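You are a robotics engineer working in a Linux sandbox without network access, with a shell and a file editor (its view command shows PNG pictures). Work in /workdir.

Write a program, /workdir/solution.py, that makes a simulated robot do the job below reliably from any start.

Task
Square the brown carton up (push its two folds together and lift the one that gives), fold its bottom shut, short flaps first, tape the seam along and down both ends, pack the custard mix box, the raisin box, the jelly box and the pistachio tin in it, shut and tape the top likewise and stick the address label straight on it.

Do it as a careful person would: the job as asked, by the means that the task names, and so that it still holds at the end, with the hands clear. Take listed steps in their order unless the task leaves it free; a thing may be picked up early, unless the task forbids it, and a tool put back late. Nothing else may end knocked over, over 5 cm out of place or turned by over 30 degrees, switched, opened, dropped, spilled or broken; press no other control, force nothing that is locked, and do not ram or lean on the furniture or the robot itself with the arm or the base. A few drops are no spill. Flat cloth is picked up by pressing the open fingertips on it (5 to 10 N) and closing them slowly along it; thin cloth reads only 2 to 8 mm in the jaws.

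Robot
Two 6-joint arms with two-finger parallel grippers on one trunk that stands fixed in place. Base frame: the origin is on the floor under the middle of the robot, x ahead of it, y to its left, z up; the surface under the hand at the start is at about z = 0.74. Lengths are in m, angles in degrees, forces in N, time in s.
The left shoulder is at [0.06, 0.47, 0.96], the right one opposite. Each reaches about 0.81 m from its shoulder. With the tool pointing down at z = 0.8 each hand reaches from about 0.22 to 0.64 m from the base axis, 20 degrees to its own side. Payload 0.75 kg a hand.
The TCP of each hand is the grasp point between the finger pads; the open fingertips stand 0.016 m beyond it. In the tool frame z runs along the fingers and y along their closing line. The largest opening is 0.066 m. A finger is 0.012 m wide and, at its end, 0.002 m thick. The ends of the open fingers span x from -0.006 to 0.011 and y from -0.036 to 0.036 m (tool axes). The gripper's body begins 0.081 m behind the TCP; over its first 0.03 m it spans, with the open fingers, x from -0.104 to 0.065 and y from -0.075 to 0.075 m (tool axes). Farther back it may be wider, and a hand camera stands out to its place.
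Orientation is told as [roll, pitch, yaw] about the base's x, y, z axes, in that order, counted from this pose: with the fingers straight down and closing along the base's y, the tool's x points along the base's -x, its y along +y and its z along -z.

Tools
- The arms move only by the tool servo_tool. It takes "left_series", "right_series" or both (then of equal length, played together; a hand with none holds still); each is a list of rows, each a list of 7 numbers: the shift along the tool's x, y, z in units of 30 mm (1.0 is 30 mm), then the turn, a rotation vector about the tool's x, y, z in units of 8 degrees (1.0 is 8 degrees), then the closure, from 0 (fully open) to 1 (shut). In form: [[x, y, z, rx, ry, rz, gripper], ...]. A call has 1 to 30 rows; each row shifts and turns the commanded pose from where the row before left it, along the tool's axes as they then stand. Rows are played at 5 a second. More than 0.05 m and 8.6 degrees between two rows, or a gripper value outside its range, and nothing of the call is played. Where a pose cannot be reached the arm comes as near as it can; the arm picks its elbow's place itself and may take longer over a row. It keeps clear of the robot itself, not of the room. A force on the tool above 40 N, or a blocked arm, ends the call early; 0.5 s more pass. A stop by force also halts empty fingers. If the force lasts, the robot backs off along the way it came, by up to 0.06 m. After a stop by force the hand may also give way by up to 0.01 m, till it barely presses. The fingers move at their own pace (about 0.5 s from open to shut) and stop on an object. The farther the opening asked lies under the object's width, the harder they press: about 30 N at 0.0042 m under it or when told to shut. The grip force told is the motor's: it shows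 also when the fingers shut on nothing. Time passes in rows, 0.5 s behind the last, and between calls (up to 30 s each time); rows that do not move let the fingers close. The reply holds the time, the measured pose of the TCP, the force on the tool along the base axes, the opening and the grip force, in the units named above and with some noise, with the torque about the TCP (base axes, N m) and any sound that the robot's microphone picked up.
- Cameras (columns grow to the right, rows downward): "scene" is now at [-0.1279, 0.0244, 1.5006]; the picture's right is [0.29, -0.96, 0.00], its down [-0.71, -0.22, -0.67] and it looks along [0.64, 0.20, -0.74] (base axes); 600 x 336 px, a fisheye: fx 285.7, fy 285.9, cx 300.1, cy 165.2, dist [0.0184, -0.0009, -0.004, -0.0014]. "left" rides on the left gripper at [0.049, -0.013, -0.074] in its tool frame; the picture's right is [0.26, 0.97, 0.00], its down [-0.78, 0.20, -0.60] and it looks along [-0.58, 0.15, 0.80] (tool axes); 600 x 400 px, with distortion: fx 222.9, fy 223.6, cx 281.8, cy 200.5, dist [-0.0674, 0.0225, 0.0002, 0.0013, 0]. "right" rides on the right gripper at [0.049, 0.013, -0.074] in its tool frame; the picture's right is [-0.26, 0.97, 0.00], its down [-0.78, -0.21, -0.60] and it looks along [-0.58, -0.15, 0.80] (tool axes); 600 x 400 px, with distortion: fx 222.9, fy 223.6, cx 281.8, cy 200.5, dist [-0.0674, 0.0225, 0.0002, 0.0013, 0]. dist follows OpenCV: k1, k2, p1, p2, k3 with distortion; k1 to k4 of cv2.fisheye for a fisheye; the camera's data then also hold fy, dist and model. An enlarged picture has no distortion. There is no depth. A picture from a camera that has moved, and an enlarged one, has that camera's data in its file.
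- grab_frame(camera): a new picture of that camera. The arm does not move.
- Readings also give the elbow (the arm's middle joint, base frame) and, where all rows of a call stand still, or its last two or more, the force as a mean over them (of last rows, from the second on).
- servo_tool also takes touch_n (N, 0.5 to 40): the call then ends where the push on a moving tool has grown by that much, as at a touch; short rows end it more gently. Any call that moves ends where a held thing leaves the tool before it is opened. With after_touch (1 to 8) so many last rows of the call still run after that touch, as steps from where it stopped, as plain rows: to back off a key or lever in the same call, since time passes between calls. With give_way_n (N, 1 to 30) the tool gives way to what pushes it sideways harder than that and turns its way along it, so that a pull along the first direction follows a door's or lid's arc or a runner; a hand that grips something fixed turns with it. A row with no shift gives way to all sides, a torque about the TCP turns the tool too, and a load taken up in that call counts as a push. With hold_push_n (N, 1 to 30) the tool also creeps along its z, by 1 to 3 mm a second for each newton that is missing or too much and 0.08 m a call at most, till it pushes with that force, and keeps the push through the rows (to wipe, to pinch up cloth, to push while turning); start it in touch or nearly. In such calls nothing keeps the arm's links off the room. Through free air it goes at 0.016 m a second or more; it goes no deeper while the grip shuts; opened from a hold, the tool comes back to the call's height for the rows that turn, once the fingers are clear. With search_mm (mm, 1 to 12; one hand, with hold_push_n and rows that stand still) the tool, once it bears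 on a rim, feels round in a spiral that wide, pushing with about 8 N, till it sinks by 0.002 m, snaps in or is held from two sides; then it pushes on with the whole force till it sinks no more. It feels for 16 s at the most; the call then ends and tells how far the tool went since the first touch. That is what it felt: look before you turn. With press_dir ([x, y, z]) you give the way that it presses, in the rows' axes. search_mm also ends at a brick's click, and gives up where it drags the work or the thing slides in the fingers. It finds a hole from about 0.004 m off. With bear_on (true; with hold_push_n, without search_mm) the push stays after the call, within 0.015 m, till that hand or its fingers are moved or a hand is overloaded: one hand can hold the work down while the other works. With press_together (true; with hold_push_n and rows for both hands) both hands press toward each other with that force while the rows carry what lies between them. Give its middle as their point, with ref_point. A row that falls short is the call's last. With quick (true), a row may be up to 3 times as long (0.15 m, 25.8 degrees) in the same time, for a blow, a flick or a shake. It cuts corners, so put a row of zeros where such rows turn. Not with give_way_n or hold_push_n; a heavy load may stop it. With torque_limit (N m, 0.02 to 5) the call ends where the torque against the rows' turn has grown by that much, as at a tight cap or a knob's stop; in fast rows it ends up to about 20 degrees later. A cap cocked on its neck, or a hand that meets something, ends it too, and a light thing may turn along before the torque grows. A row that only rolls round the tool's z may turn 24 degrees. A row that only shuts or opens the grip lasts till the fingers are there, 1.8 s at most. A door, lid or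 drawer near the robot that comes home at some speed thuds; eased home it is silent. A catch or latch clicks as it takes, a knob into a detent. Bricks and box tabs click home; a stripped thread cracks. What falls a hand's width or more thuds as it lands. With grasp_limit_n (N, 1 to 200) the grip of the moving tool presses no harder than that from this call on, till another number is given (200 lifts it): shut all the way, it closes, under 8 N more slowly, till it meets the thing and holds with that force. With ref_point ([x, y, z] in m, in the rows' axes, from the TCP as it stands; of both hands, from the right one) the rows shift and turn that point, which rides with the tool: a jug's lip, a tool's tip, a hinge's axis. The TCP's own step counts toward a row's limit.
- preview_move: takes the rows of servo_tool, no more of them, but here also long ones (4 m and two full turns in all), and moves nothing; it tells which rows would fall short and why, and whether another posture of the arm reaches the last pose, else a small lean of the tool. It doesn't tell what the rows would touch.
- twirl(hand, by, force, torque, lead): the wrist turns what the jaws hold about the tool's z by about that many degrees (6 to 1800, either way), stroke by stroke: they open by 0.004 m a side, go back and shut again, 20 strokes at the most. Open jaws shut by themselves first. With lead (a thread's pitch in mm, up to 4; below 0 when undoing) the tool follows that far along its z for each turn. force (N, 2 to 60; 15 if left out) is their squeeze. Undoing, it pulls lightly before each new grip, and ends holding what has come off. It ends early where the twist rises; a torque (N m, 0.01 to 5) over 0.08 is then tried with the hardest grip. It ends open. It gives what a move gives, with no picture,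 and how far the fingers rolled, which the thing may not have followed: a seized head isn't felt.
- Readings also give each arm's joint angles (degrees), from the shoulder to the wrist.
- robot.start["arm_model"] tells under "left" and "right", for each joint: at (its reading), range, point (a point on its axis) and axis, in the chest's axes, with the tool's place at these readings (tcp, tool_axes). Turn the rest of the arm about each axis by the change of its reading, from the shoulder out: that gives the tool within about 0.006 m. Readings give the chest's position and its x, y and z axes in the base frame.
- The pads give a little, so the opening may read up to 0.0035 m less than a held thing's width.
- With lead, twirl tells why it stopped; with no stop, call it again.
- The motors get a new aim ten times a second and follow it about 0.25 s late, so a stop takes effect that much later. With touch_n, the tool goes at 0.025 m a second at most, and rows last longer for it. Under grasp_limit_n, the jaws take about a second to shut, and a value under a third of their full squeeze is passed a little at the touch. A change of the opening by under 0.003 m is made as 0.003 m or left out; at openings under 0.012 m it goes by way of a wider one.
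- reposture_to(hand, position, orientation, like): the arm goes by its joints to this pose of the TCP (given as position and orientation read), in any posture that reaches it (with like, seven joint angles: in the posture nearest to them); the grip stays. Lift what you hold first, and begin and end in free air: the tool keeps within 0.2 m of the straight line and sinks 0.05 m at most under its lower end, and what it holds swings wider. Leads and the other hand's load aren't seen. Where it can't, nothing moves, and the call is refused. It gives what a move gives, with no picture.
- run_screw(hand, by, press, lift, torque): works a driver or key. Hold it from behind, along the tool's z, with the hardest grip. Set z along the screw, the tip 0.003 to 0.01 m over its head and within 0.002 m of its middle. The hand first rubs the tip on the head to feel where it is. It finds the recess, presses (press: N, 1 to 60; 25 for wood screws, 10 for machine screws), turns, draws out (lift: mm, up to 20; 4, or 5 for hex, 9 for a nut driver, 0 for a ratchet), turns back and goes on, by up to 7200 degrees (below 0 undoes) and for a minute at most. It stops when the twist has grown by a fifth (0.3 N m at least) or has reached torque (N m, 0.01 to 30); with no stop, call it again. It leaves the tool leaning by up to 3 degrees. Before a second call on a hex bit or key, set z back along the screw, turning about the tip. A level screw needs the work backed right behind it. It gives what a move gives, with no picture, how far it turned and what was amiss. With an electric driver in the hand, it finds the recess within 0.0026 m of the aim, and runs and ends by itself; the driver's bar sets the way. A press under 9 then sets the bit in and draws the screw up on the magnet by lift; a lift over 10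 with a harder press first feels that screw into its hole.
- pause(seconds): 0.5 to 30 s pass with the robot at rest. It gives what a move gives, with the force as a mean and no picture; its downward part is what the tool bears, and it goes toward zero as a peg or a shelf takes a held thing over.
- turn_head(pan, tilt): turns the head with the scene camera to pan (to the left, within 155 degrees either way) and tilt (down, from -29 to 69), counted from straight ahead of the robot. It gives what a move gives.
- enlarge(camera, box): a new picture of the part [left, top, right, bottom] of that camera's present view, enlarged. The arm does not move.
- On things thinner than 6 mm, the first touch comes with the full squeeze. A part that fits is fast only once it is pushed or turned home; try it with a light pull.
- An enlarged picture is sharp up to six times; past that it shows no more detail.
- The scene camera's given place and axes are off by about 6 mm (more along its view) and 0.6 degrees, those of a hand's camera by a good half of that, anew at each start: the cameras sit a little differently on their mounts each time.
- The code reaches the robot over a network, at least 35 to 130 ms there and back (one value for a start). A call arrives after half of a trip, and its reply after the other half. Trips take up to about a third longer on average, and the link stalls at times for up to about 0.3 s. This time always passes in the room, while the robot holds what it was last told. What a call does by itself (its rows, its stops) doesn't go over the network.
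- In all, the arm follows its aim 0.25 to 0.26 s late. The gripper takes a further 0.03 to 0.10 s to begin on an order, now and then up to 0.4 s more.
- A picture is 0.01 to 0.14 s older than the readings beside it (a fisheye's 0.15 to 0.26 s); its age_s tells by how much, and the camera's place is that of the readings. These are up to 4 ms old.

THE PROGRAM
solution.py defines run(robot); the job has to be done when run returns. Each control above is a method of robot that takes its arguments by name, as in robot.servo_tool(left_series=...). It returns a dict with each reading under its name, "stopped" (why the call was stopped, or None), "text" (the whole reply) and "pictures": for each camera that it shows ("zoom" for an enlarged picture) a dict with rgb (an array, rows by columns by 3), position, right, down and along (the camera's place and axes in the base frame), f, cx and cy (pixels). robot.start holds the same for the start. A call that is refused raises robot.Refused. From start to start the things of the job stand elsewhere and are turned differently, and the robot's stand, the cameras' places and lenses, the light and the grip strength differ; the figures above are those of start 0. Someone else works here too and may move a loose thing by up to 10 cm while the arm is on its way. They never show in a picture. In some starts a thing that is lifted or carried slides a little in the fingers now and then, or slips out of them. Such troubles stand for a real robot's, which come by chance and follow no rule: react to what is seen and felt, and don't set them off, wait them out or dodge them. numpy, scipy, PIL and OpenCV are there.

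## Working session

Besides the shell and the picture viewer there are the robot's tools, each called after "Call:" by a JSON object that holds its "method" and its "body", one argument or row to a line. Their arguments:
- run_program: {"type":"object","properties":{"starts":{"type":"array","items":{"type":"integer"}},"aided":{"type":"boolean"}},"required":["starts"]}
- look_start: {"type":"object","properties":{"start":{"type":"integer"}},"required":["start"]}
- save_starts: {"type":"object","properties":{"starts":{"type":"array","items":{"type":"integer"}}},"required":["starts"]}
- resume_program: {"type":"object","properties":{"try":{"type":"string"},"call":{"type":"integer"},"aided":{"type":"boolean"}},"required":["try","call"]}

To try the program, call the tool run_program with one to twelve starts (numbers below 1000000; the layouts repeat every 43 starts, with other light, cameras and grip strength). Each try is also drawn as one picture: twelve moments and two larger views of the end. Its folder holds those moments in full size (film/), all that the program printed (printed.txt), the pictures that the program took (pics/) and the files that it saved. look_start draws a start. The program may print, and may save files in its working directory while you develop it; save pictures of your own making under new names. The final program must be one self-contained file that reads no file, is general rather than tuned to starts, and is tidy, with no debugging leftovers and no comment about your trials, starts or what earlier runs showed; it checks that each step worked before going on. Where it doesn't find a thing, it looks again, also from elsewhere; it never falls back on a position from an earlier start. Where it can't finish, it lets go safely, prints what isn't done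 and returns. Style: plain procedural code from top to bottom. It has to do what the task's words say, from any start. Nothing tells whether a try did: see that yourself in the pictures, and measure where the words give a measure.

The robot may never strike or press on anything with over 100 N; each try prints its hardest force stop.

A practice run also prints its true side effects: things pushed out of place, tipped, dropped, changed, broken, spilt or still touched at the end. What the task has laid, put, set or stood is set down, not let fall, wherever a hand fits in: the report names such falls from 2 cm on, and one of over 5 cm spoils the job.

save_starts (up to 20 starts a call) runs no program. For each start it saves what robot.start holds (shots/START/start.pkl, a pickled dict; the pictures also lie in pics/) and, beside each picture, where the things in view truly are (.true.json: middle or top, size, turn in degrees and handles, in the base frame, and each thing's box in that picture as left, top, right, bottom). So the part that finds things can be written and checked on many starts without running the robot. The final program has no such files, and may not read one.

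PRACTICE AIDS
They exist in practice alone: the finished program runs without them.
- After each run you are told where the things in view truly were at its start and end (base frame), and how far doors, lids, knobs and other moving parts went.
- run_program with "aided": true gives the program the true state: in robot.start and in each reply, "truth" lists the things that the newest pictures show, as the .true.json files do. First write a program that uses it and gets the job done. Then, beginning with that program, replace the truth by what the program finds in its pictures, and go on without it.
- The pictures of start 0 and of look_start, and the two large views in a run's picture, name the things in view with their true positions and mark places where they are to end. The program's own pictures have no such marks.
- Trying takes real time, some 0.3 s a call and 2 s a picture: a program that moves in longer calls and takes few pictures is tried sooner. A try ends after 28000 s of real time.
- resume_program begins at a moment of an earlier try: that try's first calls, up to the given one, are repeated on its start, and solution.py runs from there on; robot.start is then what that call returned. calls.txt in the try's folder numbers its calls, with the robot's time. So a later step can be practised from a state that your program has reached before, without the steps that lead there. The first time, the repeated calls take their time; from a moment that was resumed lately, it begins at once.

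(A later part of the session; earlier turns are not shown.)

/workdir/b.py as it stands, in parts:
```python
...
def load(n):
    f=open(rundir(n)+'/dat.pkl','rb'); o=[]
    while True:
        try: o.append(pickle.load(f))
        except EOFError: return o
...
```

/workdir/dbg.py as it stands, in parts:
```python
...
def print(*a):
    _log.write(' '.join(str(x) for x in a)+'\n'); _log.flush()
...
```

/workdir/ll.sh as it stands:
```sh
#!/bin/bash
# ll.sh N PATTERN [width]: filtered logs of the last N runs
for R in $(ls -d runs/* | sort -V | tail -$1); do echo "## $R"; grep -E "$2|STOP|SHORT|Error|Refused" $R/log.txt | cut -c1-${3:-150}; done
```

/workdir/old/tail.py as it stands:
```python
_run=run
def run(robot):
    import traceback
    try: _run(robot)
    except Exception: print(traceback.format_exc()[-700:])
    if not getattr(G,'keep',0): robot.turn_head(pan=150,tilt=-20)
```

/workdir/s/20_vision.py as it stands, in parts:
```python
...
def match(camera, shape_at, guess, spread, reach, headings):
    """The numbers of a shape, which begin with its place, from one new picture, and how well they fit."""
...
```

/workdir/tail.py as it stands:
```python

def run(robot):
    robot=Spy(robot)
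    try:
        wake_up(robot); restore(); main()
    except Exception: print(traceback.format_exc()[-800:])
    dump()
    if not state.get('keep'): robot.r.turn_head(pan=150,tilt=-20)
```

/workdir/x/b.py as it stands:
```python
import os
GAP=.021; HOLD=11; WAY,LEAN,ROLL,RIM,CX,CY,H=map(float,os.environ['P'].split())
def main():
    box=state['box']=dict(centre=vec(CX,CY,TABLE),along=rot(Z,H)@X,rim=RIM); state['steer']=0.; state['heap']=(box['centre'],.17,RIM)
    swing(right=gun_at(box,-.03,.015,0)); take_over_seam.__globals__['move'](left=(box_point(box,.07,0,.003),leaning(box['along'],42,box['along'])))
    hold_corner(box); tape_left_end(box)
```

```bash
cd /workdir; ./ll.sh 12 'TROUBLE|GAVE|END|^LAB|SHORT|Error|STOP.*force on' 175
```

```text
## runs/109_start2
SHORT 169 [('left hand out of reach, approached as far as the arm can', "row 15 (row 15: the arm can't take that pose from this posture; short by 0.002 m and 3.0 degrees)")]
TROUBLE [350] shut and tape the bottom: the tape does not stick to the left end tape_left_end:1582<shut_and_tape:1992<attempt:2079
TROUBLE [714] pack the raisin box: the left hand cannot reach [0.475 0.041 0.834] swing:306<take_goods:1707<pack:1798<attempt:2079
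TROUBLE [727] pack the raisin box: the left hand cannot reach [0.475 0.041 0.834] swing:306<take_goods:1707<pack:1798<attempt:2079
TROUBLE [740] pack the raisin box: the left hand cannot reach [0.475 0.041 0.834] swing:306<take_goods:1707<pack:1798<attempt:2079
TROUBLE [753] pack the raisin box: the left hand cannot reach [0.475 0.041 0.834] swing:306<take_goods:1707<pack:1798<attempt:2079
TROUBLE [766] pack the raisin box: the left hand cannot reach [0.475 0.041 0.834] swing:306<take_goods:1707<pack:1798<attempt:2079
TROUBLE [779] pack the raisin box: the left hand cannot reach [0.475 0.041 0.834] swing:306<take_goods:1707<pack:1798<attempt:2079
GAVE UP
## runs/109_start44
STOP 404 stopped in row 6 (right hand): the held thing left the tool; the commanded pose is now the measured one
TROUBLE [404] pack the pistachio tin: a move was stopped in row 6 (right hand): the held thing left the tool; the commanded pose is now the measured one play:244<swing:319<set
STOP 582 stopped in row 13 (right hand): the held thing left the tool; the commanded pose is now the measured one
TROUBLE [582] shut and tape the top: a move was stopped in row 13 (right hand): the held thing left the tool; the commanded pose is now the measured one play:244<move:279<take
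TROUBLE [619] shut and tape the top: the tape gun is not to be seen find:674<find_thing:779<take_gun:1400<shut_and_tape:1989<attempt:2079
TROUBLE [654] shut and tape the top: the tape gun is not to be seen find:674<find_thing:779<take_gun:1400<shut_and_tape:1989<attempt:2079
TROUBLE [689] shut and tape the top: the tape gun is not to be seen find:674<find_thing:779<take_gun:1400<shut_and_tape:1989<attempt:2079
TROUBLE [724] shut and tape the top: the tape gun is not to be seen find:674<find_thing:779<take_gun:1400<shut_and_tape:1989<attempt:2079
TROUBLE [759] shut and tape the top: the tape gun is not to be seen find:674<find_thing:779<take_gun:1400<shut_and_tape:1989<attempt:2079
GAVE UP
## runs/109_start45
TROUBLE [531] pack the raisin box: the left hand cannot reach [0.469 0.034 0.834] swing:306<take_goods:1707<pack:1798<attempt:2079
TROUBLE [544] pack the raisin box: the left hand cannot reach [0.469 0.034 0.834] swing:306<take_goods:1707<pack:1798<attempt:2079
TROUBLE [557] pack the raisin box: the left hand cannot reach [0.469 0.034 0.834] swing:306<take_goods:1707<pack:1798<attempt:2079
TROUBLE [570] pack the raisin box: the left hand cannot reach [0.469 0.034 0.834] swing:306<take_goods:1707<pack:1798<attempt:2079
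TROUBLE [583] pack the raisin box: the left hand cannot reach [0.469 0.034 0.834] swing:306<take_goods:1707<pack:1798<attempt:2079
TROUBLE [596] pack the raisin box: the left hand cannot reach [0.469 0.034 0.834] swing:306<take_goods:1707<pack:1798<attempt:2079
GAVE UP
## runs/109_start47
SHORT 545 [('left hand out of reach, approached as far as the arm can', "row 11 (row 11: the arm can't take that pose from this posture; short by 0.017 m and 5.0 degrees)")]
LAB uvz=-1,-31,110 yaw=0 tilt=0 z=[0.85, 0.851] c=376,-213
== END [717] t=1267.0
## runs/109_start48
TROUBLE [711] shut and tape the top: the tape does not stick to the left end tape_left_end:1582<shut_and_tape:1992<attempt:2079
LAB uvz=2,-33,110 yaw=1 tilt=0 z=[0.85, 0.85] c=384,-208
== END [912] t=1518.4
## runs/109_start49
SHORT 532 [('left hand out of reach, approached as far as the arm can', "row 11 (row 11: the arm can't take that pose from this posture; short by 0.024 m and 7.0 degrees)")]
LAB uvz=2,-32,110 yaw=1 tilt=0 z=[0.85, 0.851] c=371,-221
== END [716] t=1265.1
## runs/109_start50
SHORT 535 [('left hand out of reach, approached as far as the arm can', "row 8 (row 8: the arm can't take that pose from this posture; short by 0.016 m and 6.0 degrees)")]
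LAB uvz=3,-32,110 yaw=1 tilt=0 z=[0.85, 0.851] c=377,-226
== END [725] t=1257.3
## runs/109_start52
LAB uvz=-2,-33,110 yaw=-1 tilt=0 z=[0.85, 0.85] c=373,-208
== END [712] t=1227.2
## runs/109_start54
SHORT 581 [('left hand out of reach, approached as far as the arm can', "row 11 (row 11: the arm can't take that pose from this posture; short by 0.026 m and 8.0 degrees)")]
LAB uvz=2,-32,110 yaw=0 tilt=0 z=[0.85, 0.85] c=368,-222
== END [757] t=1289.7
## runs/109_start55
LAB uvz=2,-32,110 yaw=1 tilt=0 z=[0.85, 0.851] c=361,-220
== END [754] t=1309.0
## runs/109_start56
LAB uvz=3,-33,110 yaw=0 tilt=0 z=[0.85, 0.85] c=366,-225
== END [731] t=1202.5
## runs/109_start57
TROUBLE [606] shut and tape the top: a short flap is in the way of the long one fold_long_flaps:1253<shut_and_tape:1981<attempt:2079
LAB uvz=2,-36,110 yaw=1 tilt=0 z=[0.85, 0.85] c=381,-219
== END [863] t=1433.3
```

```bash
cd /workdir && ls runs/109_start44/film | head -20; python3 - <<'EOF'
import b
d=b.load('109_start44')
for c,arms,rep,tr,keep in d:
    if c in (578,581,582,583,590,600,620,770) and 'red tape gun' in tr: print(c,{k:v for k,v in tr['red tape gun'].items() if k not in('box','name')}, rep['right_position'], keep.get('edge'))
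EOF
```

```text
00_0s.png
01_175s.png
02_461s.png
03_588s.png
04_800s.png
05_1053s.png
06_1133s.png
07_1165s.png
08_1192s.png
09_1246s.png
10_1279s.png
11_1338s.png
578 {'centre': [0.53, -0.509, 0.769], 'size': [0.307, 0.125, 0.058], 'yaw': 8.0, 'tilt': 0, 'foot_top_z': [0.74, 0.798], 'handles': [[0.44, -0.539, 0.769]]} [0.4918, -0.5309, 0.7622] 0.252
581 {'centre': [0.53, -0.507, 0.89], 'size': [0.307, 0.125, 0.058], 'yaw': 9.0, 'tilt': 46, 'foot_top_z': [0.76, 1.02], 'handles': [[0.468, -0.534, 0.957]]} [0.492, -0.5297, 0.916] 0.252
582 {'centre': [0.225, -0.448, 0.762], 'size': [0.307, 0.125, 0.058], 'yaw': -87.0, 'tilt': 72, 'foot_top_z': [0.596, 0.929], 'handles': [[0.211, -0.393, 0.686]]} [0.3727, -0.473, 1.0612] 0.252
583 {'centre': [0.225, -0.448, 0.762], 'size': [0.307, 0.125, 0.058], 'yaw': -87.0, 'tilt': 72, 'foot_top_z': [0.596, 0.929], 'handles': [[0.211, -0.393, 0.686]]} [0.3727, -0.473, 1.0612] 0.252
590 {'centre': [0.225, -0.448, 0.762], 'size': [0.307, 0.125, 0.058], 'yaw': -87.0, 'tilt': 72, 'foot_top_z': [0.596, 0.929], 'handles': [[0.211, -0.393, 0.686]]} [0.369, -0.4719, 1.1224] 0.252
600 {'centre': [0.225, -0.448, 0.762], 'size': [0.307, 0.125, 0.058], 'yaw': -87.0, 'tilt': 72, 'foot_top_z': [0.596, 0.929], 'handles': [[0.211, -0.393, 0.686]]} [0.2945, -0.6392, 1.014] 0.252
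620 {'centre': [0.225, -0.448, 0.762], 'size': [0.307, 0.125, 0.058], 'yaw': -87.0, 'tilt': 73, 'foot_top_z': [0.595, 0.929], 'handles': [[0.211, -0.393, 0.686]]} [0.2955, -0.6408, 1.0103] 0.252
770 {'centre': [0.224, -0.448, 0.762], 'size': [0.307, 0.125, 0.058], 'yaw': -85.0, 'tilt': 73, 'foot_top_z': [0.595, 0.929], 'handles': [[0.208, -0.394, 0.685]]} [0.2952, -0.6405, 1.0108] 0.252
```

View /workdir/runs/109_start44/film.png

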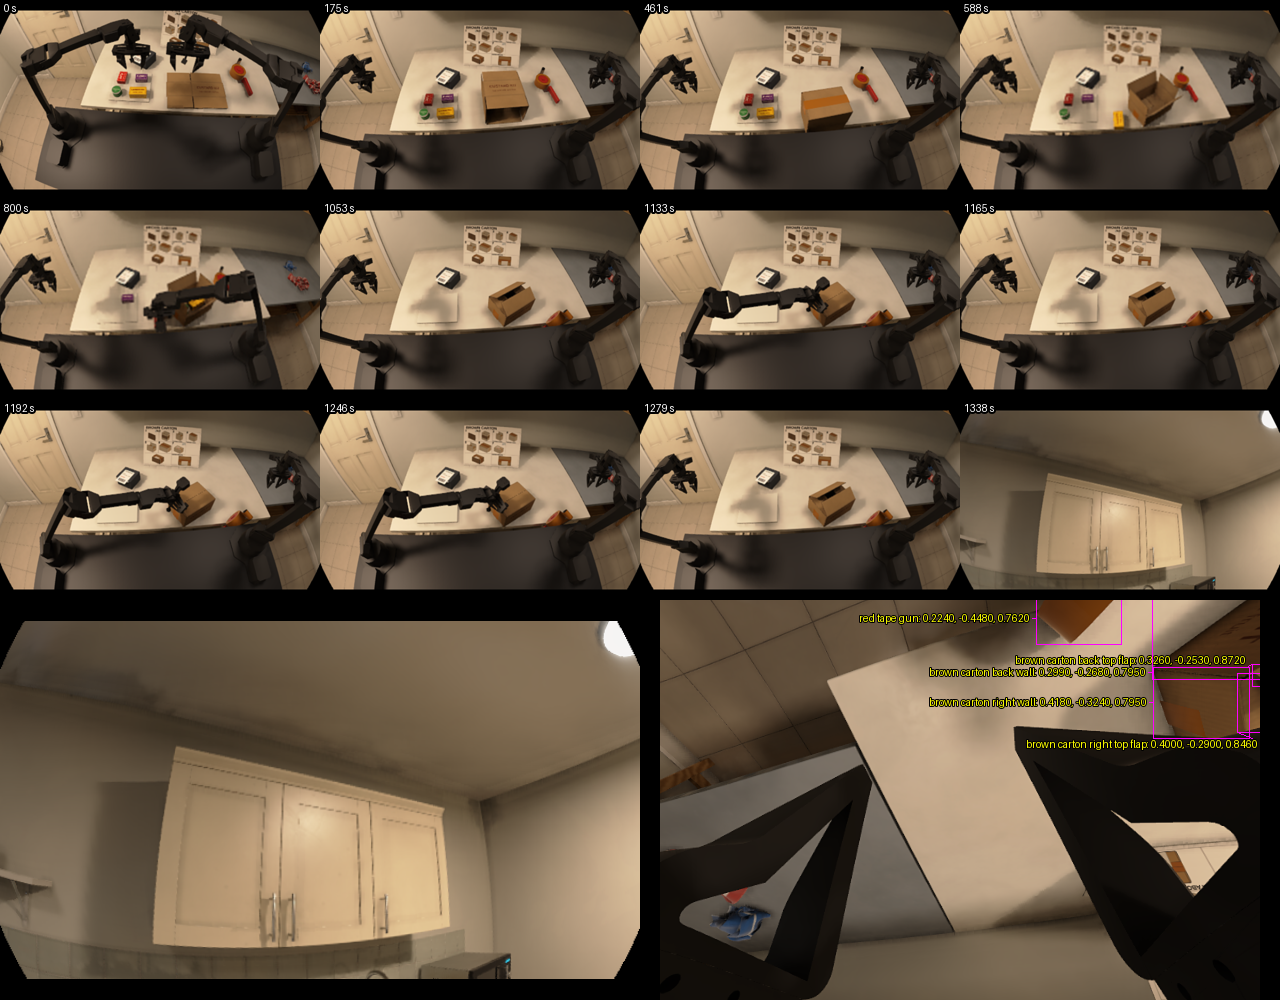

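```bash
cd /workdir && for s in 2 48; do echo "## $s"; awk '/TROUBLE/{exit} {print}' runs/109_start$s/log.txt | grep "L69\|L45\|L9" | tail -42 | cut -c1-128 | sed 's/ s=.*true=/ T/'; done
```

```text
## 2
[265] 0.129 -0.002 L69 F0.0  127,5,-2 g21.7 n=2,44,0,1,-1,-5 T128,-5,-2 dR=-2,-2,-1 c=374,-213
[267] 0.129 -0.002 L69 F0.0  130,1,-3 g21.7 n=2,44,0,1,-1,-5 T133,-9,-4 dR=-2,-2,-2 c=374,-213
[269] 0.122 -0.002 L69 F5.5 rip 118,-1,-9 g22.0 n=2,44,-2,0,-1,-5 T121,-11,-10 dR=-2,-2,-2 c=374,-213
[271] 0.122 -0.004 L69 F6.8  118,-1,-10 g22.0 n=2,43,-3,1,-1,-5 T121,-12,-11 dR=-2,-2,-1 c=374,-213
[273] 0.122 -0.013 L69 F7.6  117,-11,-18 g22.7 n=4,39,-6,0,-1,-6 T123,-28,-20 dR=-1,-5,-2 c=374,-213
[275] 0.122 -0.022 L69 F5.5  117,-9,-25 g23.1 n=5,37,-8,-1,-2,-6 T123,-25,-27 dR=0,-5,-2 c=374,-213
[277] 0.122 -0.031 L69 F3.4  119,-8,-33 g23.1 n=5,34,-9,0,-2,-6 T123,-19,-34 dR=0,-3,-1 c=374,-213
[279] 0.122 -0.040 L69 F2.8  120,-5,-42 g23.1 n=5,33,-9,0,-2,-6 T121,-12,-42 dR=-1,-2,-1 c=374,-213
[282] 0.070 0.026 L9 F0.0  63,3,43 g22.4 n=4,33,-7,0,-2,-5 T59,13,40 dR=-2,5,1 c=374,-213
[284] 0.070 0.026 L9 F0.0  66,8,32 g22.0 n=3,35,-7,1,-2,-5 T62,12,30 dR=-3,3,1 c=374,-213
[286] 0.070 0.026 L9 F0.0  67,4,26 g22.0 n=3,37,-6,1,-2,-5 T63,9,24 dR=0,2,1 c=374,-213
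[288] 0.070 0.026 L9 F0.0  68,2,27 g22.0 n=3,38,-5,1,-1,-5 T63,5,24 dR=-4,3,1 c=374,-213
[290] 0.070 0.016 L9 F11.0 snap, rip 67,0,17 g22.0 n=2,38,-5,1,-1,-5 T63,4,15 dR=-1,2,1 c=374,-213
[292] 0.098 0.016 L9 F11.0 rip 74,-1,15 g21.7 n=2,38,-1,1,-1,-5 T74,-5,15 dR=-1,0,0 c=374,-214
[294] 0.100 0.024 L9 F0.0  109,-4,24 g21.7 n=1,37,-1,1,0,-5 T107,-5,24 dR=0,0,0 c=374,-214
[296] 0.122 0.018 L45 F0.0  128,0,15 g21.7 n=1,38,0,1,-1,-5 T129,-5,15 dR=-1,-1,-1 c=374,-214
[298] 0.129 -0.002 L69 F0.0  130,4,-6 g21.7 n=2,39,0,0,-1,-5 T133,-3,-7 dR=-1,-1,-1 c=374,-214
[300] 0.129 -0.002 L69 F0.0  130,1,-3 g21.7 n=2,39,0,0,-1,-6 T131,-7,-3 dR=-2,-1,-1 c=374,-214
[302] 0.122 -0.002 L69 F6.5 rip 120,-3,-8 g22.0 n=1,38,-3,0,-1,-6 T122,-8,-9 dR=-2,0,-1 c=374,-214
[304] 0.122 -0.004 L69 F7.8  117,-5,-14 g23.1 n=4,36,-8,-1,-1,-6 T122,-19,-15 dR=0,-4,-1 c=374,-214
[306] 0.122 -0.013 L69 F4.7  118,-7,-18 g23.4 n=5,33,-9,-1,-1,-6 T123,-21,-18 dR=0,-4,-1 c=374,-214
[308] 0.122 -0.022 L69 F3.2  117,1,-25 g23.4 n=5,33,-9,-1,-1,-6 T122,-15,-26 dR=0,-5,-1 c=374,-214
[310] 0.122 -0.031 L69 F3.2  117,1,-26 g23.4 n=5,33,-9,-1,-2,-6 T122,-14,-27 dR=0,-4,-1 c=374,-214
[312] 0.122 -0.040 L69 F3.2  117,-1,-39 g23.4 n=6,33,-9,-1,-2,-6 T122,-14,-41 dR=-1,-3,-1 c=374,-214
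[315] 0.070 0.026 L9 F0.0  61,3,36 g22.4 n=3,33,-7,0,-2,-6 T57,10,34 dR=-2,3,1 c=374,-214
[317] 0.070 0.026 L9 F0.0  67,4,28 g22.0 n=2,34,-6,0,-2,-5 T65,10,26 dR=-1,3,0 c=374,-214
[319] 0.070 0.026 L9 F0.0  69,2,24 g22.0 n=2,35,-6,0,-1,-5 T66,4,22 dR=-4,2,1 c=374,-214
[321] 0.070 0.016 L9 F11.0 snap, rip 67,1,17 g22.0 n=2,35,-6,0,-1,-5 T63,3,14 dR=-2,2,1 c=374,-214
[323] 0.098 0.016 L9 F11.0 rip 74,-1,15 g21.7 n=1,35,-1,0,-1,-5 T74,-6,15 dR=-2,-1,0 c=374,-214
[325] 0.100 0.024 L9 F0.0 rip 108,-6,22 g21.7 n=1,34,-1,1,0,-5 T106,-6,22 dR=0,1,0 c=374,-214
[327] 0.122 0.018 L45 F0.0  129,-1,16 g21.7 n=2,34,-1,0,-1,-6 T127,-4,17 dR=-1,0,0 c=374,-214
[329] 0.129 -0.002 L69 F0.0  129,3,-5 g21.7 n=2,35,0,0,-1,-6 T129,-3,-4 dR=-1,-1,0 c=374,-214
[331] 0.129 -0.002 L69 F0.0  130,1,-3 g21.7 n=2,35,-1,0,-1,-5 T130,-5,-2 dR=-1,-1,-1 c=374,-214
[333] 0.122 -0.002 L69 F7.5 rip 118,0,-10 g22.4 n=2,35,-4,-1,-1,-6 T122,-6,-12 dR=-1,-2,-2 c=375,-214
[335] 0.122 -0.004 L69 F7.5  118,-5,-12 g23.1 n=3,33,-8,-1,-1,-6 T121,-13,-12 dR=-1,-2,-1 c=375,-214
[337] 0.122 -0.013 L69 F5.4  116,1,-16 g23.4 n=5,33,-9,-1,-1,-6 T123,-15,-18 dR=1,-5,-2 c=375,-214
[339] 0.122 -0.022 L69 F3.8  116,0,-21 g23.4 n=5,33,-9,-1,-1,-6 T123,-15,-22 dR=0,-5,-1 c=375,-214
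[341] 0.122 -0.031 L69 F3.8  117,-2,-30 g23.4 n=5,32,-9,-1,-1,-6 T123,-14,-31 dR=1,-4,-2 c=375,-214
[343] 0.122 -0.040 L69 F3.8  117,-1,-40 g23.4 n=5,31,-9,-1,-1,-7 T122,-12,-43 dR=0,-4,-2 c=375,-214
[346] 0.070 0.026 L9 F0.0  62,-10,33 g22.4 n=4,28,-8,-1,-2,-6 T59,-8,32 dR=-1,1,1 c=375,-214
[348] 0.070 0.026 L9 F0.0  71,-1,27 g22.4 n=4,28,-9,-1,-2,-7 T68,4,26 dR=0,2,1 c=375,-214
[350] 0.070 0.016 L9 F11.0 snap, rip 66,1,16 g22.4 n=4,28,-8,-1,-2,-7 T63,0,15 dR=0,0,1 c=375,-214
## 48
[626] 0.122 0.018 L45 F0.0  129,-1,15 g22.0 n=1,32,-1,1,-1,-1 T128,-1,12 dR=0,0,0 c=384,-208
[628] 0.129 -0.002 L69 F0.0  130,-2,-7 g22.0 n=1,31,-1,1,-1,-1 T129,-3,-9 dR=-1,1,0 c=384,-208
[630] 0.129 -0.002 L69 F0.0  130,1,-5 g22.0 n=1,31,-1,0,-1,0 T129,0,-7 dR=-2,0,0 c=384,-208
[632] 0.122 -0.002 L69 F5.5  121,-2,-14 g23.0 n=2,30,-5,0,-1,0 T121,-3,-16 dR=-1,0,0 c=384,-208
[634] 0.122 -0.004 L69 F5.5  121,-2,-18 g24.5 n=3,28,-12,-1,-1,-1 T121,-5,-22 dR=2,-1,0 c=384,-208
[636] 0.122 -0.013 L69 F2.8  122,-2,-18 g25.0 n=4,26,-13,-1,-1,-1 T122,-5,-22 dR=1,-1,0 c=384,-208
[638] 0.122 -0.022 L69 F2.8  121,1,-21 g25.0 n=4,26,-13,-2,-1,-1 T122,-1,-26 dR=2,-1,-1 c=384,-208
[640] 0.122 -0.031 L69 F2.8  121,2,-27 g25.0 n=4,26,-13,-1,-1,-1 T122,-1,-32 dR=1,-1,-1 c=384,-208
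[642] 0.122 -0.040 L69 F2.8  120,1,-39 g25.0 n=4,26,-14,-2,-1,-1 T120,-2,-41 dR=1,0,0 c=384,-208
[645] 0.070 0.026 L9 F0.0  47,2,25 g22.7 n=3,30,-8,-2,-1,-1 T41,14,18 dR=0,4,2 c=384,-208
[647] 0.070 0.026 L9 F0.0  61,4,23 g22.3 n=3,32,-7,-2,-1,0 T58,11,17 dR=-1,3,1 c=384,-208
[649] 0.070 0.026 L9 F0.0  64,6,25 g22.1 n=2,35,-6,-2,-1,0 T59,10,18 dR=-3,3,2 c=384,-208
[651] 0.070 0.026 L9 F0.0  70,1,26 g22.1 n=2,35,-5,-1,-1,0 T66,6,18 dR=-2,3,1 c=384,-208
[653] 0.070 0.016 L9 F11.0 rip 67,5,21 g22.0 n=2,35,-5,-1,-1,0 T65,8,15 dR=-1,2,1 c=384,-208
[655] 0.098 0.016 L9 F11.0 rip 78,-6,20 g22.0 n=2,33,-3,-1,-1,0 T72,-6,14 dR=-2,1,2 c=384,-208
[657] 0.100 0.024 L9 F0.0 rip 108,-8,24 g22.0 n=2,32,-3,-1,-1,1 T105,-3,18 dR=0,3,1 c=384,-208
[659] 0.122 0.018 L45 F0.0  125,6,22 g22.0 n=2,34,-1,-2,-1,0 T125,4,19 dR=-2,1,0 c=384,-208
[661] 0.129 -0.002 L69 F0.0  132,0,-2 g22.0 n=1,34,-1,-2,-1,0 T132,-2,-5 dR=-1,0,0 c=384,-208
[663] 0.122 -0.002 L69 F6.5  121,2,-22 g23.6 n=3,33,-9,-3,-1,-1 T122,-5,-26 dR=0,-2,0 c=384,-208
[665] 0.122 -0.004 L69 F3.2  121,-6,-10 g23.9 n=4,30,-11,-4,-1,-1 T122,-10,-14 dR=0,0,0 c=384,-208
[667] 0.122 -0.013 L69 F3.2  121,-3,-15 g24.1 n=4,29,-12,-4,-1,-2 T122,-4,-19 dR=1,0,0 c=384,-208
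[669] 0.122 -0.022 L69 F3.2  120,-2,-19 g24.1 n=4,28,-12,-4,-1,-2 T119,-2,-21 dR=2,0,0 c=384,-208
[671] 0.122 -0.031 L69 F3.2  120,2,-29 g24.1 n=4,29,-11,-4,-1,-2 T120,3,-33 dR=1,0,-1 c=384,-208
[673] 0.122 -0.040 L69 F3.2  120,2,-40 g24.1 n=5,29,-12,-4,-1,-2 T120,2,-45 dR=1,0,-1 c=384,-208
[676] 0.070 0.026 L9 F0.0  61,7,26 g22.9 n=3,32,-9,-4,-1,-2 T56,15,19 dR=0,3,2 c=384,-208
[678] 0.070 0.026 L9 F0.0  66,4,23 g22.7 n=3,34,-8,-3,-1,-2 T62,10,16 dR=-1,3,1 c=384,-208
[680] 0.070 0.026 L9 F0.0  67,2,25 g22.3 n=3,36,-8,-3,-2,-2 T62,11,18 dR=0,3,2 c=384,-208
[682] 0.070 0.026 L9 F0.0  69,3,26 g22.3 n=3,37,-7,-3,-1,-1 T66,6,18 dR=-3,2,1 c=384,-208
[684] 0.070 0.016 L9 F11.0 rip 68,3,22 g22.3 n=2,37,-7,-3,-2,-1 T65,9,15 dR=0,3,1 c=384,-208
[686] 0.098 0.016 L9 F11.0 rip 70,2,21 g22.0 n=3,37,-3,-3,-1,-1 T67,5,16 dR=-2,2,1 c=384,-208
[688] 0.100 0.024 L9 F0.0 rip 105,-6,24 g22.0 n=2,36,-2,-3,-1,-1 T104,-6,18 dR=0,1,0 c=384,-208
[690] 0.122 0.018 L45 F0.0  130,-2,18 g22.0 n=2,36,-2,-3,-1,-2 T129,-3,15 dR=-2,0,0 c=384,-208
[692] 0.129 -0.002 L69 F0.0  132,0,-4 g22.0 n=1,36,-1,-3,-1,-2 T133,0,-7 dR=-1,0,0 c=384,-208
[694] 0.122 -0.002 L69 F7.5 rip 121,-2,-23 g23.4 n=3,34,-10,-4,-1,-2 T122,-6,-26 dR=1,-1,0 c=384,-208
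[696] 0.122 -0.004 L69 F3.8  122,-8,-13 g24.5 n=5,31,-13,-4,-1,-3 T122,-12,-17 dR=1,-1,0 c=384,-208
[698] 0.122 -0.013 L69 F3.8  121,-5,-15 g24.8 n=5,29,-14,-5,-1,-3 T121,-10,-19 dR=2,-1,0 c=384,-208
[700] 0.122 -0.022 L69 F3.8  121,-3,-22 g24.8 n=5,28,-14,-5,-1,-3 T121,-6,-26 dR=2,-1,0 c=384,-208
[702] 0.122 -0.031 L69 F3.8  120,0,-28 g24.8 n=6,28,-14,-5,-1,-3 T121,-4,-32 dR=1,-1,0 c=384,-208
[704] 0.122 -0.040 L69 F3.8  120,0,-39 g24.8 n=5,28,-14,-5,-1,-3 T121,0,-43 dR=2,0,0 c=384,-208
[707] 0.070 0.026 L9 F0.0  53,-4,23 g22.7 n=5,28,-10,-6,-1,-3 T47,4,15 dR=-1,3,2 c=384,-208
[709] 0.070 0.026 L9 F0.0  68,-2,24 g22.7 n=4,28,-10,-6,-1,-2 T64,5,16 dR=-2,3,1 c=384,-208
[711] 0.070 0.016 L9 F11.0 snap, rip 67,5,22 g22.9 n=4,28,-10,-6,-1,-2 T63,9,16 dR=2,2,2 c=384,-208
```

```bash
cd /workdir && cat > wallstat.py <<'EOF'
import sys,re,glob
for f in sorted(glob.glob(f'runs/{sys.argv[1]}_*/log.txt')):
    out=[];cur=''
    for l in open(f):
        m=re.match(r'\[(\d+)\] (-?0\.122) (\S+) L(\S+) F(\S+) (.*?) ?(-?\d+,-?\d+,-?\d+) g(\S+) n=(\S+).*true=(\S+)',l)
        if m and float(m[5])>0 and (m[2][0]!='-')==(sys.argv[2]=='L'):
            n=m[9].split(','); t=m[10].split(',')
            cur+=f" {m[5]}/{abs(int(n[2]))}{'R' if 'rip' in m[6] else ''}{'S' if 'snap' in m[6] else ''}"; last=(n[1],t[1],t[2],m[1])
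        elif cur: out.append(cur+f' piv,v,z,call={",".join(last)}'); cur=''
        if l.startswith('  tape') and len(l)<45: out.append(l.rstrip())
    print(f.split('/')[1]); print('\n'.join(o for o in out if not o.startswith('  tape') or '-t' in sys.argv))
EOF
python3 wallstat.py 109 L
```

```text
109_start2
 5.5/2R 6.8/3 7.6/6 5.5/8 3.4/9 2.8/9 piv,v,z,call=33,-12,-42,279
 6.5/3R 7.8/8 4.7/9 3.2/9 3.2/9 3.2/9 piv,v,z,call=33,-14,-41,312
 7.5/4R 7.5/8 5.4/9 3.8/9 3.8/9 3.8/9 piv,v,z,call=31,-12,-43,343
 5.5/2R 6.8/5 5.5/8 3.1/9R 2.8/9 2.8/10 2.8/10 2.8/10S piv,v,z,call=32,-5,-38,470
109_start44
 5.5/3R 6.8/5 5.5/7R 5.1/8 3.9/8 3.5/8R 3.6/8 3.5/8S piv,v,z,call=38,3,-39,236
109_start45
 5.5/2R 6.8/4 6.2/5R 5.5/6 5.5/7 4.5/8 3.6/9 2.8/9S piv,v,z,call=32,-5,-42,286
109_start47
 5.5/2R 6.8/5 5.5/6R 5.5/7 5.4/7 4.7/7R 4.1/8 3.8/8S piv,v,z,call=41,1,-41,245
 5.5/0R 6.8/0 8.1/3 7.9/6R 5.5/7R 5.0/7 5.1/7 4.5/8S piv,v,z,call=37,1,-43,637
109_start48
 5.5/6 5.5/11 2.8/12R 2.8/12 2.8/12 2.8/12 2.8/13S piv,v,z,call=35,-2,-43,250
 5.5/5 5.5/12 2.8/13 2.8/13 2.8/13 2.8/14 piv,v,z,call=26,-2,-41,642
 6.5/9 3.2/11 3.2/12 3.2/12 3.2/11 3.2/12 piv,v,z,call=29,2,-45,673
 7.5/10R 3.8/13 3.8/14 3.8/14 3.8/14 3.8/14 piv,v,z,call=28,0,-43,704
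 5.5/4 6.1/8R 3.7/10R 2.7/11 2.7/10 2.7/10 2.7/11 2.7/10S piv,v,z,call=43,-3,-43,830
109_start49
 5.5/2R 6.8/4 5.5/5R 5.5/6 5.5/6 5.5/6R 5.5/7 4.2/7S piv,v,z,call=43,-11,-44,232
 5.5/1R 6.8/3 7.1/5R 5.5/7 4.5/8 4.1/8R 3.9/8 4.0/8S piv,v,z,call=36,0,-42,634
109_start50
 5.5/2R 6.8/4 6.1/5 5.5/5R 5.5/5 5.5/6R 5.5/6 5.5/7S piv,v,z,call=44,-3,-42,254
 5.5/1R 6.8/2 8.1/4 5.5/5R 5.5/6 5.5/6R 5.5/6 5.5/6S piv,v,z,call=45,-1,-42,646
109_start52
 5.5/1R 6.8/2 8.1/4R 5.5/5 5.5/5 5.5/5R 5.5/5 5.5/6S piv,v,z,call=45,-2,-43,234
 5.5/1R 6.8/2 8.1/4 5.8/4R 5.7/4 5.9/4R 5.6/4 5.5/6S piv,v,z,call=46,-5,-45,631
109_start54
 5.5/3 6.8/8R 3.0/10 2.8/10 2.8/9 2.8/9 piv,v,z,call=42,-8,-41,243
 6.5/8 4.4/12R 3.3/12R 3.3/12 3.3/12 3.3/12 3.3/13 3.3/13RS piv,v,z,call=40,-5,-44,280
 5.5/4 6.3/8 3.6/8R 3.1/8 3.0/8 3.1/8 3.2/8 3.4/8S piv,v,z,call=42,-5,-41,676
109_start55
 5.5/2R 6.8/5 5.5/6 5.5/6R 5.5/6 5.5/6R 5.5/6 5.5/6S piv,v,z,call=45,-2,-42,259
 5.5/2R 6.8/2 8.1/4R 6.0/4 5.6/4 5.5/4R 5.7/4 5.5/5S piv,v,z,call=35,-1,-40,674
109_start56
 5.5/3R 6.8/7 5.4/9R 2.8/9 2.8/9 2.8/9 2.8/9 2.8/9S piv,v,z,call=42,-4,-43,255
 5.5/3 6.8/6R 5.5/8R 3.2/8 3.2/8 3.3/8 3.2/8 3.5/8S piv,v,z,call=41,-2,-42,653
109_start57
 5.5/1R 6.8/3 7.1/5 5.5/6R 5.5/7 4.3/8R 2.8/8 2.8/9S piv,v,z,call=35,1,-38,288
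 5.5/0R 6.8/2 8.1/3 7.3/4R 5.7/4 5.6/4R 6.0/5 5.5/6S piv,v,z,call=44,-10,-43,781
```

```bash
cd /workdir && cat > tapepics.py <<'EOF'
import sys,re,glob,cv2,numpy as np
ims=[]
for d in sorted(glob.glob(f'runs/{sys.argv[1]}_*')):
    L=open(d+'/log.txt').read().split('\n')
    for i,l in enumerate(L):
        m=re.match(r'\[(\d+)\] seen (\d+) scene',l)
        if m and i+1<len(L) and L[i+1].startswith('  tape'):
            im=cv2.imread(f'{d}/seen_{int(m[2]):02}.jpg'); im=cv2.resize(im[60:560,30:530],(300,300),interpolation=cv2.INTER_AREA)
            im=np.clip(im*(190/np.percentile(im,90)),0,255).astype(np.uint8)
            cv2.putText(im,f'{d.split("start")[1]}:{m[1]}',(3,15),0,.55,(0,0,255),2); ims.append(im)
while len(ims)%6: ims.append(ims[0]*0)
cv2.imwrite('v/m.png',np.vstack([np.hstack(ims[i:i+6]) for i in range(0,len(ims),6)]))
EOF
python3 tapepics.py 109; python3 wallstat.py 109 R | tr '\n' ' ' | sed 's/109_/\n/g; s/piv,v,z,call//g'
```

```text
start2  5.5/1R 6.8/1 8.1/3 6.9/5R 5.5/6R 5.5/7 =40,-7,-7,227  5.5/1R 6.8/1 8.1/3 7.5/5R 5.5/6R 5.5/6 =41,-8,-8,414 
start44  5.5/0R 6.8/1 8.1/3 6.8/4R 5.9/4R 6.0/4 =44,2,-7,184 
start45  5.5/1R 6.8/2 8.1/4 5.5/5R 5.5/5R 5.5/6 =39,1,-6,228 
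start47  5.5/1R 6.8/2 8.1/4 5.5/5R 5.5/5R 5.5/5 =45,4,-7,197  5.5/1R 6.8/2 8.1/4 5.5/6R 5.5/7R 5.2/7 =45,3,-5,585 
start48  5.5/2R 6.8/5 5.5/10 2.8/10R 2.8/11 2.8/10 =44,-8,-2,198  5.5/1R 6.8/5 5.5/9 2.8/11R 2.8/11 2.8/11R =42,-4,-5,594  5.5/1R 6.8/4 6.0/7 4.4/8R 3.5/8R 3.4/8 =43,2,-5,780 
start49  5.5/1R 6.8/1 8.1/3 7.6/4R 5.5/4 5.5/4R =43,-2,-8,182  5.5/1R 6.8/2 8.1/4 5.9/5R 5.5/5R 5.5/5 =43,-3,-10,574 
start50  5.5/1R 6.8/2 8.0/4 5.5/5R 5.5/5R 5.5/5 =46,-1,-8,196  5.5/1R 6.8/2 8.1/6 5.5/6R 5.5/7R 5.4/7 =45,0,-5,596 
start52  5.5/0R 6.8/1 8.1/4 5.5/5R 5.5/6R 5.5/6 =45,2,-8,184  5.5/1R 6.8/2 8.1/4 5.8/6R 5.5/6R 5.5/6 =46,-3,-5,583 
start54  5.5/2R 6.8/4 5.5/7 4.5/7R 4.6/7R 4.6/7 =46,-3,-6,195  5.5/2R 6.8/6 5.5/7 4.1/8R 3.0/8R 2.9/8 =46,-2,-4,624 
start55  5.5/1R 6.8/1 8.1/3 7.7/3R 6.8/3R 6.6/3 =48,-2,-6,203  5.5/1R 6.8/1 8.1/4 5.5/4R 5.5/4R 5.5/4 =44,-1,-8,604 
start56  5.5/2R 6.8/3 6.7/6 5.5/6R 5.5/6R 5.5/6 =48,1,-2,201  5.5/2R 6.8/5 5.5/8 4.0/8R 3.9/8R 3.9/8 =45,-4,-4,601 
start57  5.5/1R 6.8/2 8.1/3 7.1/4R 5.6/4R 5.5/4 =41,1,-9,236  5.5/1R 6.8/2 8.1/3 7.1/4R 5.5/4 5.6/4R =44,3,-9,723 
```

View /workdir/v/m.png

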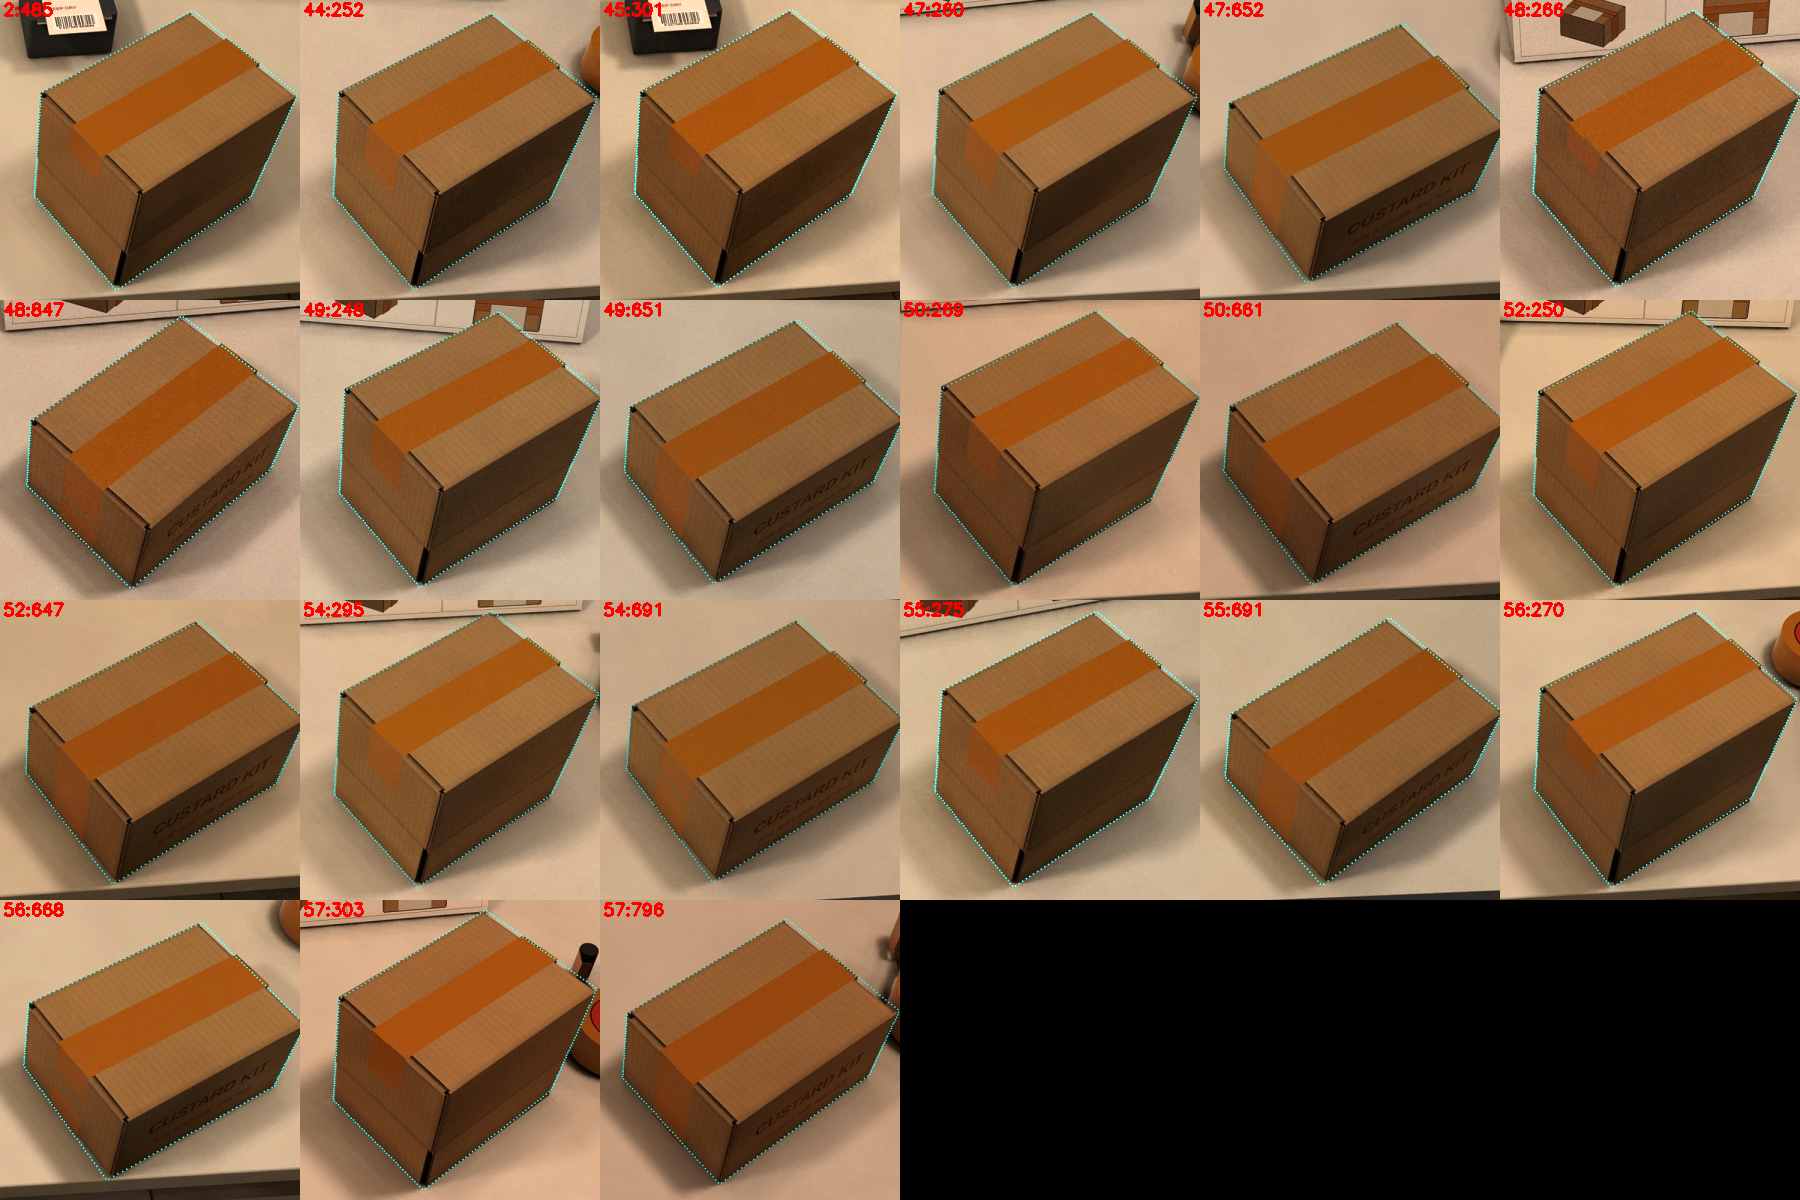

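```bash
cd /workdir && cat > /tmp/v.py <<'EOF'
import sys,re,glob,numpy as np
for f in sorted(glob.glob(f'runs/{sys.argv[1]}_*/log.txt')):
    D={}
    for l in open(f):
        m=re.match(r'\[(\d+)\] (\S+) (\S+) L(\S+) F(\S+) (.*?) ?(-?\d+,-?\d+,-?\d+) g(\S+) n=(\S+).*true=(\S+) dR=(\S+)',l)
        if m:
            k=(m[4],float(m[5])>0)
            if k in(('69',False),('69',True),('9',True),('-55',True)):
                e=np.array(eval(m[7])); t=np.array(eval(m[10])); D.setdefault(k,[]).append([*(t-e),t[1],eval(m[11])[1]])
    print(f.split('/')[1],' | '.join(f'{k[0]}{"P" if k[1] else ""} '+','.join(str(int(round(x))) for x in np.mean(v,0)) for k,v in sorted(D.items())))
EOF
python3 /tmp/v.py 109; grep -h CAL runs/109_start2/log.txt runs/109_start45/log.txt runs/109_start49/log.txt| cut -c1-260
```

```text
109_start2 -55P 1,-1,-2,-3,0 | 69 1,-8,0,-5,-1 | 69P 3,-10,-1,-14,-3 | 9P -2,-3,-1,-3,0
109_start44 -55P 2,3,-2,2,2 | 69 -4,4,0,3,2 | 69P -3,5,-1,4,2 | 9P -2,-2,-3,-3,0
109_start45 -55P 1,2,-3,0,0 | 69 -2,-6,0,-3,0 | 69P 2,-10,-3,-12,-2 | 9P -1,-4,-3,-5,0
109_start47 -55P 4,3,-2,3,1 | 69 5,-7,-6,-5,-1 | 69P 2,-1,-4,-4,1 | 9P 2,-2,-2,-3,0
109_start48 -55P 4,-1,-2,-2,0 | 69 0,-1,-3,-1,0 | 69P 0,-3,-3,-4,-1 | 9P 0,-3,-4,-4,-1
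109_start49 -55P 2,-2,-5,-2,0 | 69 1,-6,-3,-5,-1 | 69P -1,-5,-3,-6,0 | 9P 0,-5,-4,-5,-1
109_start50 -55P 4,0,-2,-1,0 | 69 2,1,-2,3,1 | 69P 1,1,-2,1,0 | 9P 3,-1,-2,-2,0
109_start52 -55P 5,0,-2,-1,1 | 69 3,-1,-1,3,0 | 69P 3,-2,-1,0,-1 | 9P 2,-1,-2,-1,-1
109_start54 -55P 4,-1,-3,-1,0 | 69 1,-5,-2,-5,0 | 69P -1,-5,-3,-5,0 | 9P 2,-4,-2,-5,0
109_start55 -55P 4,0,-3,0,0 | 69 -6,2,2,4,3 | 69P -2,0,0,0,2 | 9P 0,-2,-3,-3,1
109_start56 -55P 6,0,0,-1,0 | 69 3,-5,-4,-5,0 | 69P 2,0,-2,-1,1 | 9P 4,-5,-2,-6,0
109_start57 -55P 2,2,-5,1,1 | 69 -1,-3,-1,-4,0 | 69P 0,-5,-1,-6,-1 | 9P -1,-4,-3,-5,-1
CAL 0.8458104395604396 {'left': array([ 0.868 , -0.0008,  0.1285, -1.591 , -2.7562,  1.1904]), 'right': array([-1.8927,  0.0619, -0.3773,  4.6304, -0.3828, -1.0528])} {'left': array([ 0.001 , -0.0027, -0.0007, -0.1403,  0.3143,  0.2001]), 'right': array([-0.00
CAL 0.8476569254712087 {'left': array([ 0.6797, -0.0368,  0.2052, -1.6174, -2.7904,  1.3594]), 'right': array([-1.7651, -0.1675, -0.2262,  4.5717, -0.4251, -0.9448])} {'left': array([-0.0029, -0.0004,  0.0005, -0.1788,  0.153 ,  0.1649]), 'right': array([ 0.00
CAL 0.8411385073638921 {'left': array([-0.5832, -0.1734, -0.2091,  1.7564,  0.1727, -0.7184]), 'right': array([ 0.3166, -0.6699,  0.4582, -1.1959,  0.0909, -1.831 ])} {'left': array([-0.0021, -0.0009, -0.0001, -0.1265,  0.2712,  0.2564]), 'right': array([-0.00
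```

```bash
cd /workdir && awk -F'[][]' '$2>=594 && $2<=628' runs/109_start48/log.txt | cut -c1-128 | sed 's/ s=... / /; s/ c=.*//'; for s in runs/109_*; do echo $s $(grep " L9 F11\| L9 F1[59]" $s/log.txt | sed 's/.* F\(..\).*n=-\?[0-9]*,\([0-9]*\).*/\2(\1)/; s/(11)//'); done
```

```text
[594] -0.122 -0.003 L-55 F2.8 rip -127,-2,-3 g23.9 n=-3,42,11,2,2,-2 st=-1,2,3 true=-122,-4,-5 dR=0,-1,-1
[596] -0.126 0.004 L-50 F0.0  -123,3,8 g23.6 n=-3,43,10,2,2,-3 st=-1,1,3 true=-119,-3,5 dR=0,-2,-1
[598] -0.118 0.024 L-25 F0.0  -110,16,32 g22.7 n=-1,48,7,2,2,-4 st=-1,2,0 true=-103,3,30 dR=0,-5,-2
[600] -0.100 0.025 L9 F0.0  -76,-14,30 g22.0 n=-2,42,0,2,2,-2 st=-3,1,-1 true=-76,-11,24 dR=1,0,0
[602] -0.100 0.025 L9 F0.0  -96,1,28 g22.0 n=-1,42,-1,2,1,-2 st=-5,0,-3 true=-99,5,21 dR=0,1,1
[604] -0.100 0.025 L9 F0.0  -100,0,26 g22.0 n=-1,42,-1,2,0,-2 st=-5,0,-4 true=-101,2,19 dR=-3,1,1
[606] -0.100 0.016 L9 F11.0 rip -103,5,20 g22.0 n=0,42,-1,2,0,-1 st=-3,-2,-4 true=-101,-1,15 dR=-2,-1,0
[608] -0.065 0.016 L9 F11.0 rip -74,-4,19 g22.0 n=0,42,-1,1,0,-1 st=2,0,-4 true=-72,-6,14 dR=2,-1,0
[610] -0.030 0.016 L9 F11.0 rip -35,-5,19 g22.0 n=0,42,-1,1,0,-1 st=4,4,-4 true=-35,-11,15 dR=-3,-1,0
[616] 0.005 0.016 L9 F11.0 rip -1,0,18 g22.0 n=0,41,0,0,0,-1 st=7,2,-4 true=2,-9,15 dR=-1,-2,0
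[618] 0.040 0.016 L9 F11.0 rip 40,-4,18 g22.0 n=0,39,0,0,0,-1 st=7,1,-4 true=43,-10,15 dR=0,-2,0
[620] 0.075 0.016 L9 F11.0 rip 78,-9,19 g22.0 n=0,36,-1,1,0,0 st=8,0,-4 true=76,-14,15 dR=-1,-1,1
[622] 0.098 0.016 L9 F11.0 rip 98,-5,18 g22.0 n=0,34,-1,0,0,0 st=7,0,-4 true=98,-11,15 dR=0,-1,0
[624] 0.100 0.024 L9 F0.0  112,-9,23 g22.0 n=0,32,-1,0,0,0 st=0,1,-3 true=112,-10,19 dR=2,0,0
[626] 0.122 0.018 L45 F0.0  129,-1,15 g22.0 n=1,32,-1,1,-1,-1 st=-5,1,0 true=128,-1,12 dR=0,0,0
[628] 0.129 -0.002 L69 F0.0  130,-2,-7 g22.0 n=1,31,-1,1,-1,-1 st=-5,1,3 true=129,-3,-9 dR=-1,1,0
runs/109_start2 42 42 42 42 42 42 42 38 38 35 35 28 42 42 41 41 41 41 41 41
runs/109_start44 45 45 45 44 44 43 43
runs/109_start45 42 42 41 41 41 41 41 41
runs/109_start47 46 46 46 45 44 44 43 46 46 46 46 44 42 41
runs/109_start48 43 43 43 43 43 43 43 42 42 42 41 39 36 34 35 33 37 37 28 44 44 44 44 44 44 44
runs/109_start49 44 44 44 44 44 44 44 44 44 43 43 43 43 43 43
runs/109_start50 46 46 45 45 45 45 45 45 45 45 45 45 45 45 45
runs/109_start52 45 45 45 45 45 45 45 46 46 46 46 46 46 45
runs/109_start54 45 45 44 44 44 44 44 44 44 45 45 45 45 44 44 44
runs/109_start55 47 47 47 47 47 47 47 44 44 42 42 40 37 34 33 33
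runs/109_start56 48 48 48 47 47 46 45 47 47 46 46 45 44 43
runs/109_start57 43 43 43 43 43 43 42 45 45 44 44 44 44 44 44
```

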